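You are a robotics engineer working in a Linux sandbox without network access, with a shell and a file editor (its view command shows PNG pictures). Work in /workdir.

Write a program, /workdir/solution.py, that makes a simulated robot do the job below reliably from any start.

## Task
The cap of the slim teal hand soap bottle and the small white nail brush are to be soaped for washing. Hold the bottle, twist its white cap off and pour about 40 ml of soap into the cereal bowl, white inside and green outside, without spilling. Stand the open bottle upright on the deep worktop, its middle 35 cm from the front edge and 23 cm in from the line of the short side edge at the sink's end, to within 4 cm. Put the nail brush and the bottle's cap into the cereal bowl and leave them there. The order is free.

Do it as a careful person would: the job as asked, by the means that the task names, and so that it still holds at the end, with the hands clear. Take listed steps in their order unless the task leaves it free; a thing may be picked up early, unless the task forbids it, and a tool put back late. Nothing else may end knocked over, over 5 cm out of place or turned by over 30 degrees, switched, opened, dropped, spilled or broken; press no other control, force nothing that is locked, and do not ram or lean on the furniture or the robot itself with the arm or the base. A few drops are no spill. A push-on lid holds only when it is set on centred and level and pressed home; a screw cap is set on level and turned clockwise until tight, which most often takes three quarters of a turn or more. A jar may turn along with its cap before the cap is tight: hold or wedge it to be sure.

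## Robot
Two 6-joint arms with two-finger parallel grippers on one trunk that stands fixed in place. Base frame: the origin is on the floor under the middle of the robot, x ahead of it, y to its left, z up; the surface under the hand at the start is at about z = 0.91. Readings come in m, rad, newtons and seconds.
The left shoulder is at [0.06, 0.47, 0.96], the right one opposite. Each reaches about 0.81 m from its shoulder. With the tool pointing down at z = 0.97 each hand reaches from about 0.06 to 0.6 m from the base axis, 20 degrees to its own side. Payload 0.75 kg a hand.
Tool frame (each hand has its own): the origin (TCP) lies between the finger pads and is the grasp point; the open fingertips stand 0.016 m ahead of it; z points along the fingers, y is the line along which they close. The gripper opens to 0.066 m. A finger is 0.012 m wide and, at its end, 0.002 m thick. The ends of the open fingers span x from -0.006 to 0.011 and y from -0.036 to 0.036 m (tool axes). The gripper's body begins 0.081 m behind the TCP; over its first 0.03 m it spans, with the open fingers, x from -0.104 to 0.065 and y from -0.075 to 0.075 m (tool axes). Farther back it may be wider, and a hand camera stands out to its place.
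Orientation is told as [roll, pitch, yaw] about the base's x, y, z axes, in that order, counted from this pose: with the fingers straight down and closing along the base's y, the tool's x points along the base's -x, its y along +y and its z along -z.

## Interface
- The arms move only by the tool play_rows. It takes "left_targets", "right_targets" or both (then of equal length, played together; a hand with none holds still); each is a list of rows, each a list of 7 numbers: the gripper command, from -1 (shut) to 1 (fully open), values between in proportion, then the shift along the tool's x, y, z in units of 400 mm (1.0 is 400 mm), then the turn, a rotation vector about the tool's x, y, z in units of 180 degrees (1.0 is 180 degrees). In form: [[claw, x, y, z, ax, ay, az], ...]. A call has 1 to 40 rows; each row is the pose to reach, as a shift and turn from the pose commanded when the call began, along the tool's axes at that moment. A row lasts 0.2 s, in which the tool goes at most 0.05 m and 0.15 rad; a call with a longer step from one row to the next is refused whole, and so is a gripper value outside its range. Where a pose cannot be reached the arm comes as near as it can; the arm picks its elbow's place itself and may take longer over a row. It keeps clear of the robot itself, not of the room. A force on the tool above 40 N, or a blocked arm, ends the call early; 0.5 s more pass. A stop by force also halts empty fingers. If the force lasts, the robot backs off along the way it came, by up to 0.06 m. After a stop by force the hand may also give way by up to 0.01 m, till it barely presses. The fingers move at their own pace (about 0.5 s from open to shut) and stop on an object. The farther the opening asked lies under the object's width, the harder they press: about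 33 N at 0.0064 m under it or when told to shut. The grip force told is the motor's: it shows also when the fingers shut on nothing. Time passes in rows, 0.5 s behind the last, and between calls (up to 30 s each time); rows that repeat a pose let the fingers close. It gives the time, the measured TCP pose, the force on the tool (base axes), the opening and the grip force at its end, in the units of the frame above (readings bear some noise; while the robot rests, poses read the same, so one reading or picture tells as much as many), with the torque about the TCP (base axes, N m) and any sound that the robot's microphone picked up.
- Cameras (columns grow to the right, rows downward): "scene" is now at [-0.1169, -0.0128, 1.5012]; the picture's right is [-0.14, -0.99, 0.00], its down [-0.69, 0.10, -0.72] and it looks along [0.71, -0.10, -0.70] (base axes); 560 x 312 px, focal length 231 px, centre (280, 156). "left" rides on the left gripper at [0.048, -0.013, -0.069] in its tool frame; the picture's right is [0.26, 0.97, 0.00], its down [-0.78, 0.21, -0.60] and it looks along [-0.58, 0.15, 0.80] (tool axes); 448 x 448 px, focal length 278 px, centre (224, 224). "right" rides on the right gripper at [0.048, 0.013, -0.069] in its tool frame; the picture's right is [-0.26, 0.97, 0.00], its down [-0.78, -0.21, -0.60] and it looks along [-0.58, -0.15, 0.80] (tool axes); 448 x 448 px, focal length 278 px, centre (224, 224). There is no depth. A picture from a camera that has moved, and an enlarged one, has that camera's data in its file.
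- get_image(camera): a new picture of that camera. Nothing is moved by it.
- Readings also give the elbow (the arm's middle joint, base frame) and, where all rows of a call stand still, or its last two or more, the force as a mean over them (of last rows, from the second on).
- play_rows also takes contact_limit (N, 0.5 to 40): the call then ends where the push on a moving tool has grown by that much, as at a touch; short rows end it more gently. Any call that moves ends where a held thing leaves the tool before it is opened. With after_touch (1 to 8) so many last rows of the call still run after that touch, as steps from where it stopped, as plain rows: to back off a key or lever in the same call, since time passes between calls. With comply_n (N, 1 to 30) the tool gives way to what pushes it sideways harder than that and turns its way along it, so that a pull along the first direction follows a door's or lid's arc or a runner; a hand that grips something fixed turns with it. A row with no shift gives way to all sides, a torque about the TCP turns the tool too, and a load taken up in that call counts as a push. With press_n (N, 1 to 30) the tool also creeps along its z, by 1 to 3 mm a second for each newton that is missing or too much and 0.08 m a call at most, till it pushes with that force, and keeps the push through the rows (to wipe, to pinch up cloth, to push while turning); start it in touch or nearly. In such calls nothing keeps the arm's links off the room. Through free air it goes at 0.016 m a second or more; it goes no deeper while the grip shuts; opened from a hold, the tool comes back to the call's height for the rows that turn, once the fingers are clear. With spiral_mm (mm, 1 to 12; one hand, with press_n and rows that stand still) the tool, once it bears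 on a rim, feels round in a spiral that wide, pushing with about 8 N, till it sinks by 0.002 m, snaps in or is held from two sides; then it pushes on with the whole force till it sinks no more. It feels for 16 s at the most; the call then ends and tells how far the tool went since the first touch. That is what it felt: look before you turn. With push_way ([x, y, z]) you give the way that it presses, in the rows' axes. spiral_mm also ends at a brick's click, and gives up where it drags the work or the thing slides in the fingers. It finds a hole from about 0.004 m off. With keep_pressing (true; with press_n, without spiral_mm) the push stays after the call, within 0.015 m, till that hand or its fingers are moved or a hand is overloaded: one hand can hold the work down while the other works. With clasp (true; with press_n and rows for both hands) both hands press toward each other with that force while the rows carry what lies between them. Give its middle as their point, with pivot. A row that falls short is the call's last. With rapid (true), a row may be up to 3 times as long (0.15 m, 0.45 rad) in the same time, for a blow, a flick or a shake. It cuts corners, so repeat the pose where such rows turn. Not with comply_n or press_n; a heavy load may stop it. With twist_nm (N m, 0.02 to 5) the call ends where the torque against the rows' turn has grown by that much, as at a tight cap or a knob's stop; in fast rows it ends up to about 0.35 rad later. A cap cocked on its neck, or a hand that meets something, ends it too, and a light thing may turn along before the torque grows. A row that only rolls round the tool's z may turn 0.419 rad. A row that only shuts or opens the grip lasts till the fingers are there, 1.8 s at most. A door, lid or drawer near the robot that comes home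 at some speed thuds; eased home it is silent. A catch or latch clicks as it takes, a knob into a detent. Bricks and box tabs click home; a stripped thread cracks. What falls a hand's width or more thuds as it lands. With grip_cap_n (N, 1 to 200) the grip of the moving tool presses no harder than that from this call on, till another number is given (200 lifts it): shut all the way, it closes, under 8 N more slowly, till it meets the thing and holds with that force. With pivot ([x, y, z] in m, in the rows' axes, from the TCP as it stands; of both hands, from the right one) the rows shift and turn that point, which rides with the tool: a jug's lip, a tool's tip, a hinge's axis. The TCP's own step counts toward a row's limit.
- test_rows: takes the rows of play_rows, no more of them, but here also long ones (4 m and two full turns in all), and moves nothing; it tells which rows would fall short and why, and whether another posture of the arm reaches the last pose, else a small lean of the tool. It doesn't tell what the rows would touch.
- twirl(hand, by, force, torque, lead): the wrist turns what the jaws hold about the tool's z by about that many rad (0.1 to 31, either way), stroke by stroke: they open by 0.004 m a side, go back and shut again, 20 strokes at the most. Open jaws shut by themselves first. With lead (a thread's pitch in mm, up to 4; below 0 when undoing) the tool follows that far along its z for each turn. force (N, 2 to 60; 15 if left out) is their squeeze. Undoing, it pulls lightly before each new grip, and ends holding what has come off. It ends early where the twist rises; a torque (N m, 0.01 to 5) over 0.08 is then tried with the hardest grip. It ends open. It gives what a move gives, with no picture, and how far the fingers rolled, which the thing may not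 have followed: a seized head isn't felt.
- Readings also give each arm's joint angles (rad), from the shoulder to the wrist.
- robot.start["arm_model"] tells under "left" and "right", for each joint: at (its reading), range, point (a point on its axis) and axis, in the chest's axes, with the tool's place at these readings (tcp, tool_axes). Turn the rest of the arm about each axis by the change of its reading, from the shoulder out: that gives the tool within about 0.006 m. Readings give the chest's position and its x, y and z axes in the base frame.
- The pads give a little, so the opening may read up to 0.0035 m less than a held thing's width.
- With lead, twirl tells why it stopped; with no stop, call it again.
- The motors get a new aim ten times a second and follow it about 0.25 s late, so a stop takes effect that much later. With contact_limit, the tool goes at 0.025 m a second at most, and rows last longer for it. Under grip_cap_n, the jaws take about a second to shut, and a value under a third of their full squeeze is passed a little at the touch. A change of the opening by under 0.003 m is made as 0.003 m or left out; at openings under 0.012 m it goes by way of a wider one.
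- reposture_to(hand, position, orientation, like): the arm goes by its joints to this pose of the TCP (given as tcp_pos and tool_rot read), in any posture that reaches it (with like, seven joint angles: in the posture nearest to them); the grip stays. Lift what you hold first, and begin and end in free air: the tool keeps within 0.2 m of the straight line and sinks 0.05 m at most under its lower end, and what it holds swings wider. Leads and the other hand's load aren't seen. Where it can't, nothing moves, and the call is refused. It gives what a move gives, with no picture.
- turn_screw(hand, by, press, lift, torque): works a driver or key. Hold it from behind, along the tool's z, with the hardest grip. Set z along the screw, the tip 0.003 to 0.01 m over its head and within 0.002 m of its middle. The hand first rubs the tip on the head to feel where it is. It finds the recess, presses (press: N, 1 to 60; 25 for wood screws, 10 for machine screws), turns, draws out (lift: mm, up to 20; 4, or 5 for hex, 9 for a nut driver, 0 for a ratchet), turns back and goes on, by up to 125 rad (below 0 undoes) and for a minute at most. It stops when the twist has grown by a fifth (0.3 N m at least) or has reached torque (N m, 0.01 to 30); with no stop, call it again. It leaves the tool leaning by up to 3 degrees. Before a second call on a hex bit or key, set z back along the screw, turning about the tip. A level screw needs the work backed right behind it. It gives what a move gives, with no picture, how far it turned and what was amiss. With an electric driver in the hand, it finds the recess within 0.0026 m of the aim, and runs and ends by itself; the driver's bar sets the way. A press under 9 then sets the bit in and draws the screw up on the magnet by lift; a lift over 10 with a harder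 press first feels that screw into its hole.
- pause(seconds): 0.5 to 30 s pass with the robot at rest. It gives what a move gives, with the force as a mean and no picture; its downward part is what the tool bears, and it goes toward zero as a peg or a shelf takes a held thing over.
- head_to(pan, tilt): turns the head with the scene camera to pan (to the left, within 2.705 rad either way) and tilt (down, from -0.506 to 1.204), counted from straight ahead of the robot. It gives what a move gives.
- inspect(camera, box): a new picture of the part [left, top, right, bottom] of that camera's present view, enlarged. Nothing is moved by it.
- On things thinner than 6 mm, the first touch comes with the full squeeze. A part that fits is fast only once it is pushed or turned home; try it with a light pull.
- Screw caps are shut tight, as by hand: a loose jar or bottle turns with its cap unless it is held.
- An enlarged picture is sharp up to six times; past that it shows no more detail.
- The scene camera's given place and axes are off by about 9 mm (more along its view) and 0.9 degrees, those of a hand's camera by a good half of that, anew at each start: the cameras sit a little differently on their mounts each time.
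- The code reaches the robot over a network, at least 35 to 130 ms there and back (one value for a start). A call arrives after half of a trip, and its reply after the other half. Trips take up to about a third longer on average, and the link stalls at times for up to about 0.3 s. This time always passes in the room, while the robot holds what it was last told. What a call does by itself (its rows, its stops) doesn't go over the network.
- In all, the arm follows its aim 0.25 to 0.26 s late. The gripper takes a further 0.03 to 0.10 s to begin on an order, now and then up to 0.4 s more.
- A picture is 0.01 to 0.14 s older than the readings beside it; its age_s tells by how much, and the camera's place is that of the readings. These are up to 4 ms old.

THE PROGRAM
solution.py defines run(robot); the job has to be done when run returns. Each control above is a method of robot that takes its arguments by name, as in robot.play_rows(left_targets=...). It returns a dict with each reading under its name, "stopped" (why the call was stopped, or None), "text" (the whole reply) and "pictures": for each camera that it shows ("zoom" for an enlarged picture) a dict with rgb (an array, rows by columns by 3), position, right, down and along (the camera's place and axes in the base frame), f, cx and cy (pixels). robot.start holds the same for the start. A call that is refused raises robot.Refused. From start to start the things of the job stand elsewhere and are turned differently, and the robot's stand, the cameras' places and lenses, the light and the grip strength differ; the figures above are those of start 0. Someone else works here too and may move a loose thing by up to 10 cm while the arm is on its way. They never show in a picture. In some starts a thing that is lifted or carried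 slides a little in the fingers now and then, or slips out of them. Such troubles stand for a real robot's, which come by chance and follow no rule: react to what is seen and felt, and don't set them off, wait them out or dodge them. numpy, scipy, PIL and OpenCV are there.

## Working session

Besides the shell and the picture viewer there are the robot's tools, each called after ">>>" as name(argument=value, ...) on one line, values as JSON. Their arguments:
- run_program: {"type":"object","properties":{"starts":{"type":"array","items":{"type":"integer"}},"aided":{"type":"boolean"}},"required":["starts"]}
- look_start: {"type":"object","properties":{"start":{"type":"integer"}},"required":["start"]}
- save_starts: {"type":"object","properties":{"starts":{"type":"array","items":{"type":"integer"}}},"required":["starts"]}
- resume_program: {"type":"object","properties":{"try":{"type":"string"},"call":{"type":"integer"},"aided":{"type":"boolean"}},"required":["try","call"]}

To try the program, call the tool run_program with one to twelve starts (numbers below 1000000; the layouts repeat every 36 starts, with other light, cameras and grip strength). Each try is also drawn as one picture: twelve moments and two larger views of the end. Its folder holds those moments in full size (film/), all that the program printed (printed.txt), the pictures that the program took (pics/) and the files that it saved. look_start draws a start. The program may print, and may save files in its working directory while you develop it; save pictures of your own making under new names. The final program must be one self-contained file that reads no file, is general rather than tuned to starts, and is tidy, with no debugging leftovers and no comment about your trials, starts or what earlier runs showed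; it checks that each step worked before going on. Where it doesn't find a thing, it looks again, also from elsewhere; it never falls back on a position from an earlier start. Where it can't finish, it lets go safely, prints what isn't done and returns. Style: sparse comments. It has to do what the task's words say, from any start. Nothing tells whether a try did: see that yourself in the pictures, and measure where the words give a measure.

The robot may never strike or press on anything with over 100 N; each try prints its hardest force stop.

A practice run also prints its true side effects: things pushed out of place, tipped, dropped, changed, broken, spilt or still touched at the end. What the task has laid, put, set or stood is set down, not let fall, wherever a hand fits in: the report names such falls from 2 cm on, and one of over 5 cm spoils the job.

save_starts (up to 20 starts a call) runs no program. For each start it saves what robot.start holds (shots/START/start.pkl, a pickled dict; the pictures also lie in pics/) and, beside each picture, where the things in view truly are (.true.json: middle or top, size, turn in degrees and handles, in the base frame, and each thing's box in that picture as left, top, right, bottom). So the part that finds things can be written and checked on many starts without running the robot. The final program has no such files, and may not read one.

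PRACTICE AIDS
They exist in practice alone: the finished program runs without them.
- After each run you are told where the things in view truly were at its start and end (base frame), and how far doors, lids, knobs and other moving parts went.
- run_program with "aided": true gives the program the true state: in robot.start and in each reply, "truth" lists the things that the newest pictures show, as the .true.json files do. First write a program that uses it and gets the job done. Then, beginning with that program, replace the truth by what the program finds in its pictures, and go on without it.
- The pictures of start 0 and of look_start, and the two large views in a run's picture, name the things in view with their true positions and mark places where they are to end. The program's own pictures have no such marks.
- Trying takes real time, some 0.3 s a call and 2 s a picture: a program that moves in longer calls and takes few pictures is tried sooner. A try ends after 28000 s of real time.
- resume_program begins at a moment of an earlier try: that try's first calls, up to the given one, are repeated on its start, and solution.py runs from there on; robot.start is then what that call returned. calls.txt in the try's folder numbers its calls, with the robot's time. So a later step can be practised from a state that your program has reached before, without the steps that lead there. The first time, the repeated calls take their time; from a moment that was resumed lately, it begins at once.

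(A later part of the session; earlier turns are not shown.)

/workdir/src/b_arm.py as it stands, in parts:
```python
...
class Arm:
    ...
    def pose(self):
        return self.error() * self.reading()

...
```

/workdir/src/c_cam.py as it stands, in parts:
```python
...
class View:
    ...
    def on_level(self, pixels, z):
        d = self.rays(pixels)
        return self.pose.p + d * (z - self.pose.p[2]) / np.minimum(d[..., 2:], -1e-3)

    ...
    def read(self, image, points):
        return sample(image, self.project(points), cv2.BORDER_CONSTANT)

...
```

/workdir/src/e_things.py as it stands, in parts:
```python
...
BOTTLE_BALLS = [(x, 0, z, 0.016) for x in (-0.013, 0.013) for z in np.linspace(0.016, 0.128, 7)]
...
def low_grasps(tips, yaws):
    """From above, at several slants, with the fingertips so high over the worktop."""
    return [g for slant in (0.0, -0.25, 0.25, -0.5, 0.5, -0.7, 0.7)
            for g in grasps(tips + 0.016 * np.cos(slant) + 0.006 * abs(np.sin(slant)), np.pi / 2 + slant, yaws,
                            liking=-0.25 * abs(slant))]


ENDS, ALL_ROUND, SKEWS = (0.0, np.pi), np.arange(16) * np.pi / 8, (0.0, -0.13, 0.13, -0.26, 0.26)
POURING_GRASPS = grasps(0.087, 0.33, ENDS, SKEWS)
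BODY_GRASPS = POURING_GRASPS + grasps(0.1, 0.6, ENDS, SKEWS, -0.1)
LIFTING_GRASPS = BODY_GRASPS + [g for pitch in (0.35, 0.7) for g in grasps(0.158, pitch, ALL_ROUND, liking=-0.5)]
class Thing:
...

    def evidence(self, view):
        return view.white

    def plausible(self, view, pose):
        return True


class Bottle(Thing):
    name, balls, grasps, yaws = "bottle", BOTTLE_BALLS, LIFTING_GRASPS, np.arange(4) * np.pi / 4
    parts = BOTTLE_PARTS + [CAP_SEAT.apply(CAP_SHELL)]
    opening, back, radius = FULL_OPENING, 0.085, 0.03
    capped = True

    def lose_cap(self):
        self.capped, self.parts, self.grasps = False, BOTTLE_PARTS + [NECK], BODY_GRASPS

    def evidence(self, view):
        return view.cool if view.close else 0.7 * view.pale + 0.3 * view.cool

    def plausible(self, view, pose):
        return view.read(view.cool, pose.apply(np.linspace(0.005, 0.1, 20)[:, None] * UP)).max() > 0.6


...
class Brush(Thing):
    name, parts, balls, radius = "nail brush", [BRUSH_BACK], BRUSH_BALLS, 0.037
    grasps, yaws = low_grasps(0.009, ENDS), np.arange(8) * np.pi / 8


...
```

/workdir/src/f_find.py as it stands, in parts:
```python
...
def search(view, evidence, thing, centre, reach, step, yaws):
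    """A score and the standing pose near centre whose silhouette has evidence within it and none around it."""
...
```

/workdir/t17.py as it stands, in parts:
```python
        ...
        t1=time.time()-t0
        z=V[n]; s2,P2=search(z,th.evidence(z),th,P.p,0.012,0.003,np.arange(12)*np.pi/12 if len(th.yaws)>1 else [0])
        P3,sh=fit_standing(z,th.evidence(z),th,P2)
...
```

View /workdir/v/a.png

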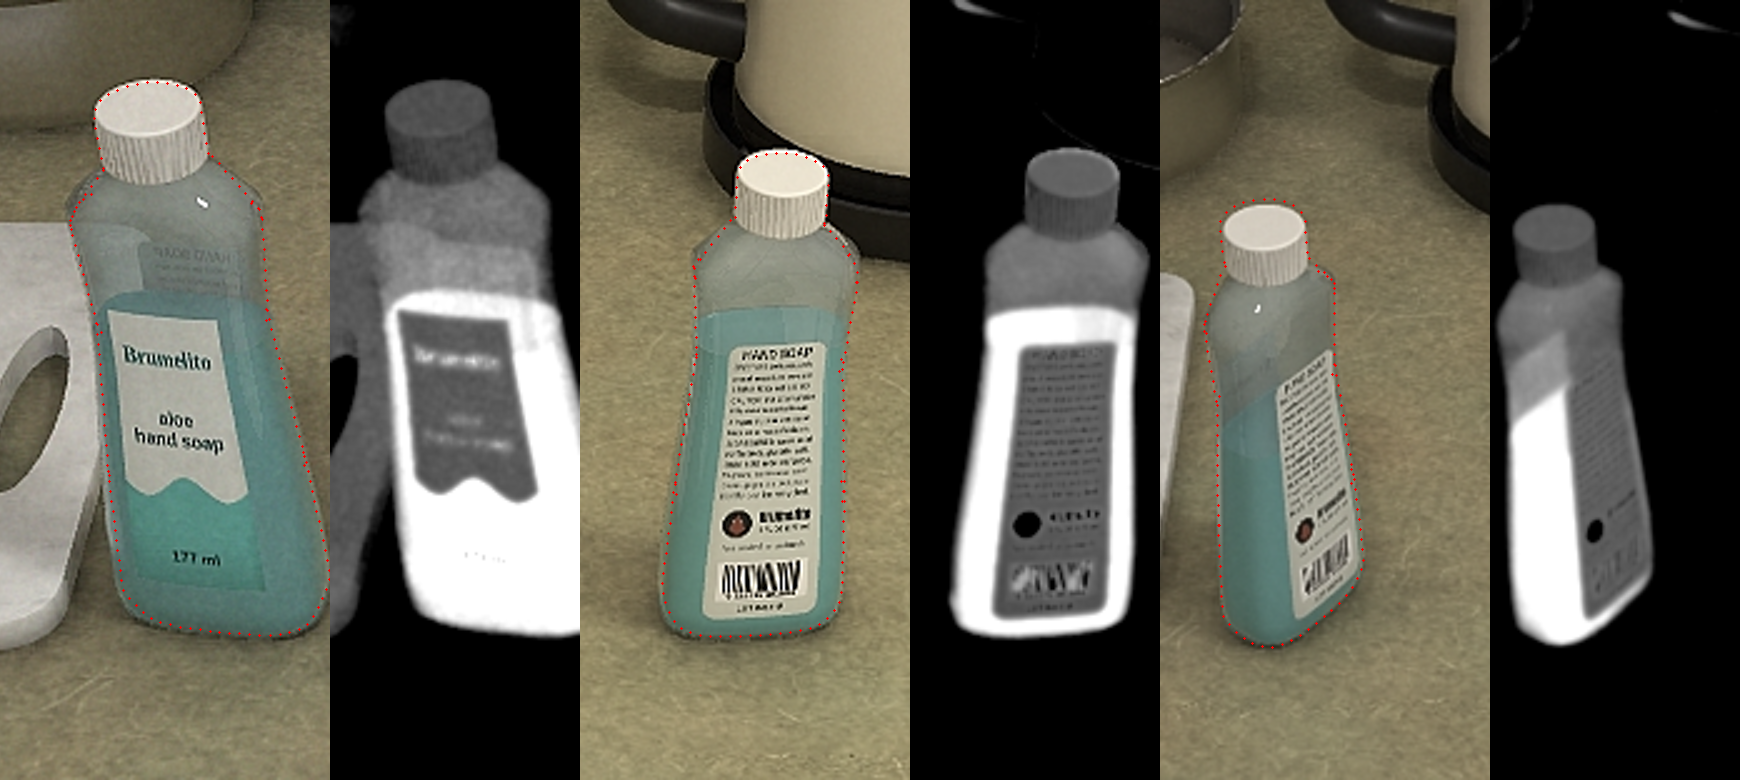

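```bash
cd /workdir && python3 - <<'EOF'
s=open('src/e_things.py').read()
s=s.replace('''"bottle", BOTTLE_BALLS, LIFTING_GRASPS, np.arange(4) * np.pi / 4''','''"bottle", BOTTLE_BALLS, LIFTING_GRASPS, HALF_TURN''')
s=s.replace("low_grasps(0.009, ENDS), np.arange(8) * np.pi / 8","low_grasps(0.009, ENDS), HALF_TURN")
s=s.replace("POURING_GRASPS = ","HALF_TURN = np.arange(12) * np.pi / 12\nPOURING_GRASPS = ",1)
s=s.replace('''    def evidence(self, view):
        return view.white
''','''    def evidence(self, view):
        """White, and less of it in patches too large for a small thing."""
        patches, _ = ndimage.label(cv2.erode(np.uint8(view.white > 0.5), np.ones((3, 3))))
        level = view.on_level(np.moveaxis(np.indices(view.size), 0, -1).swapaxes(0, 1), TABLE + 0.02)
        areas = np.bincount(patches.ravel(), (((level - view.pose.p) @ view.pose.R[:, 2]).ravel() / view.f) ** 2)
        large = np.uint8((areas > 0.007)[patches] & (patches > 0))
        return view.white * (1 - 0.4 * cv2.dilate(large, np.ones((5, 5))).astype(np.float32))
''')
open('src/e_things.py','w').write(s)
s=open('t17.py').read()
s=s.replace("search(z,th.evidence(z),th,P.p,0.012,0.003,np.arange(12)*np.pi/12 if len(th.yaws)>1 else [0])","search(z,th.evidence(z),th,P.p,0.04,0.004,th.yaws)")
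open('t17.py','w').write(s)
EOF
python3 t17.py | grep -v cereal
```

```text
runs/011_start10 corner [11. -6.]
    hand soap  coarse 0.50 (next 0.14 at [24.4 28.6]) [15. -3.] fine 0.61 [13.2 -2.9] 14.4 share 0.65  0.70s
    nail brush coarse 0.68 (next 0.47 at [44.  60.2]) [19.  4.] fine 0.77 [13.8  0.3] 0.9 share 0.70  0.30s
    cap 0.3 [43.2 61.8]
runs/011_start13 corner [ 7. -2.]
    hand soap  coarse 0.60 (next 0.33 at [37.6 24.4]) [18. -5.] fine 0.88 [10.4 -0.6] -13.6 share 0.88  0.72s
    nail brush coarse 0.69 (next 0.29 at [43.2 60.2]) [11.  1.] fine 0.79 [11.2  1.4] -0.7 share 0.79  0.31s
    cap 0.17 [31.  61.8]
runs/011_start19 corner [ 9. 10.]
    hand soap  coarse 0.34 (next 0.15 at [37.6 31.8]) [-38.   4.] fine 0.72 [-1.9  7. ] -0.4 share 0.98  0.73s
    nail brush coarse 0.69 (next 0.35 at [41.6 60.2]) [5. 6.] fine 0.79 [3.5 4.4] -0.1 share 0.70  0.31s
    cap 0.39 [50.4 33.4]
runs/011_start28 corner [ 1. -6.]
    hand soap  coarse 0.51 (next 0.04 at [41.6 50.6]) [ 6. -1.] fine 0.61 [-0.8 -3.2] 3.1 share 0.79  0.69s
    nail brush coarse 0.64 (next 0.48 at [42.4 60.2]) [ 1. -4.] fine 0.77 [ 2.8 -1.4] 0.1 share 0.79  0.33s
    cap 0.36 [42.4 61.8]
runs/012_start0 corner [5. 0.]
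    hand soap  coarse 0.69 (next 0.37 at [24.4 24.6]) [ 1. -2.] fine 0.81 [-3.3 -2.5] 0.3 share 0.98  0.75s
    nail brush coarse 0.64 (next 0.32 at [41.6 59.4]) [ 3. -5.] fine 0.75 [ 2.  -3.5] 0.8 share 0.83  0.32s
    cap 0.2 [29.4 61. ]
runs/012_start11 corner [5. 6.]
    hand soap  coarse 0.70 (next 0.17 at [37.6 21.2]) [6. 9.] fine 0.87 [3.3 7.2] -3.9 share 0.98  0.73s
    nail brush coarse 0.72 (next 0.34 at [42.4 61. ]) [7. 7.] fine 0.70 [7.6 8.2] -0.8 share 0.77  0.31s
    cap 0.18 [30.2 62.6]
runs/012_start14 corner [-3. -4.]
    hand soap  coarse 0.66 (next 0.60 at [21.2 24.4]) [-1.  2.] fine 0.91 [-5.  -1.5] -1.2 share 0.98  0.69s
    nail brush coarse 0.59 (next 0.52 at [31.8 31. ]) [101. 295.] fine 0.50 [112.3 296.1] 23.9 share 0.50  0.28s
    cap 0.37 [35. 31.]
runs/012_start21 corner [ 3. -4.]
    hand soap  coarse 0.74 (next 0.60 at [23.6 18.8]) [ 5. -0.] fine 0.85 [-4.7 -2.6] -2.6 share 0.97  0.68s
    nail brush coarse 0.69 (next 0.43 at [41.6 59.4]) [ 1. -1.] fine 0.70 [ 0.  -2.9] -1.0 share 0.71  0.31s
    cap 0.37 [41.6 61. ]
runs/012_start26 corner [11.  4.]
    hand soap  coarse 0.64 (next 0.46 at [24.4 26.2]) [17.  8.] fine 0.78 [11.7  6.7] 1.8 share 0.92  0.70s
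    nail brush coarse 0.72 (next 0.48 at [44. 61.]) [12.  5.] fine 0.80 [14.5  8.9] -0.4 share 0.89  0.29s
    cap 0.37 [44.  62.6]
runs/012_start3 corner [1. 4.]
    hand soap  coarse 0.72 (next 0.56 at [22.8 14. ]) [-1.  3.] fine 0.81 [-3.5  4.1] -0.2 share 0.83  0.70s
    nail brush coarse 0.58 (next 0.29 at [41.6 60.2]) [6. 1.] fine 0.66 [-0.2  5. ] 0.4 share 0.71  0.29s
    cap 0.19 [29.4 61.8]
```

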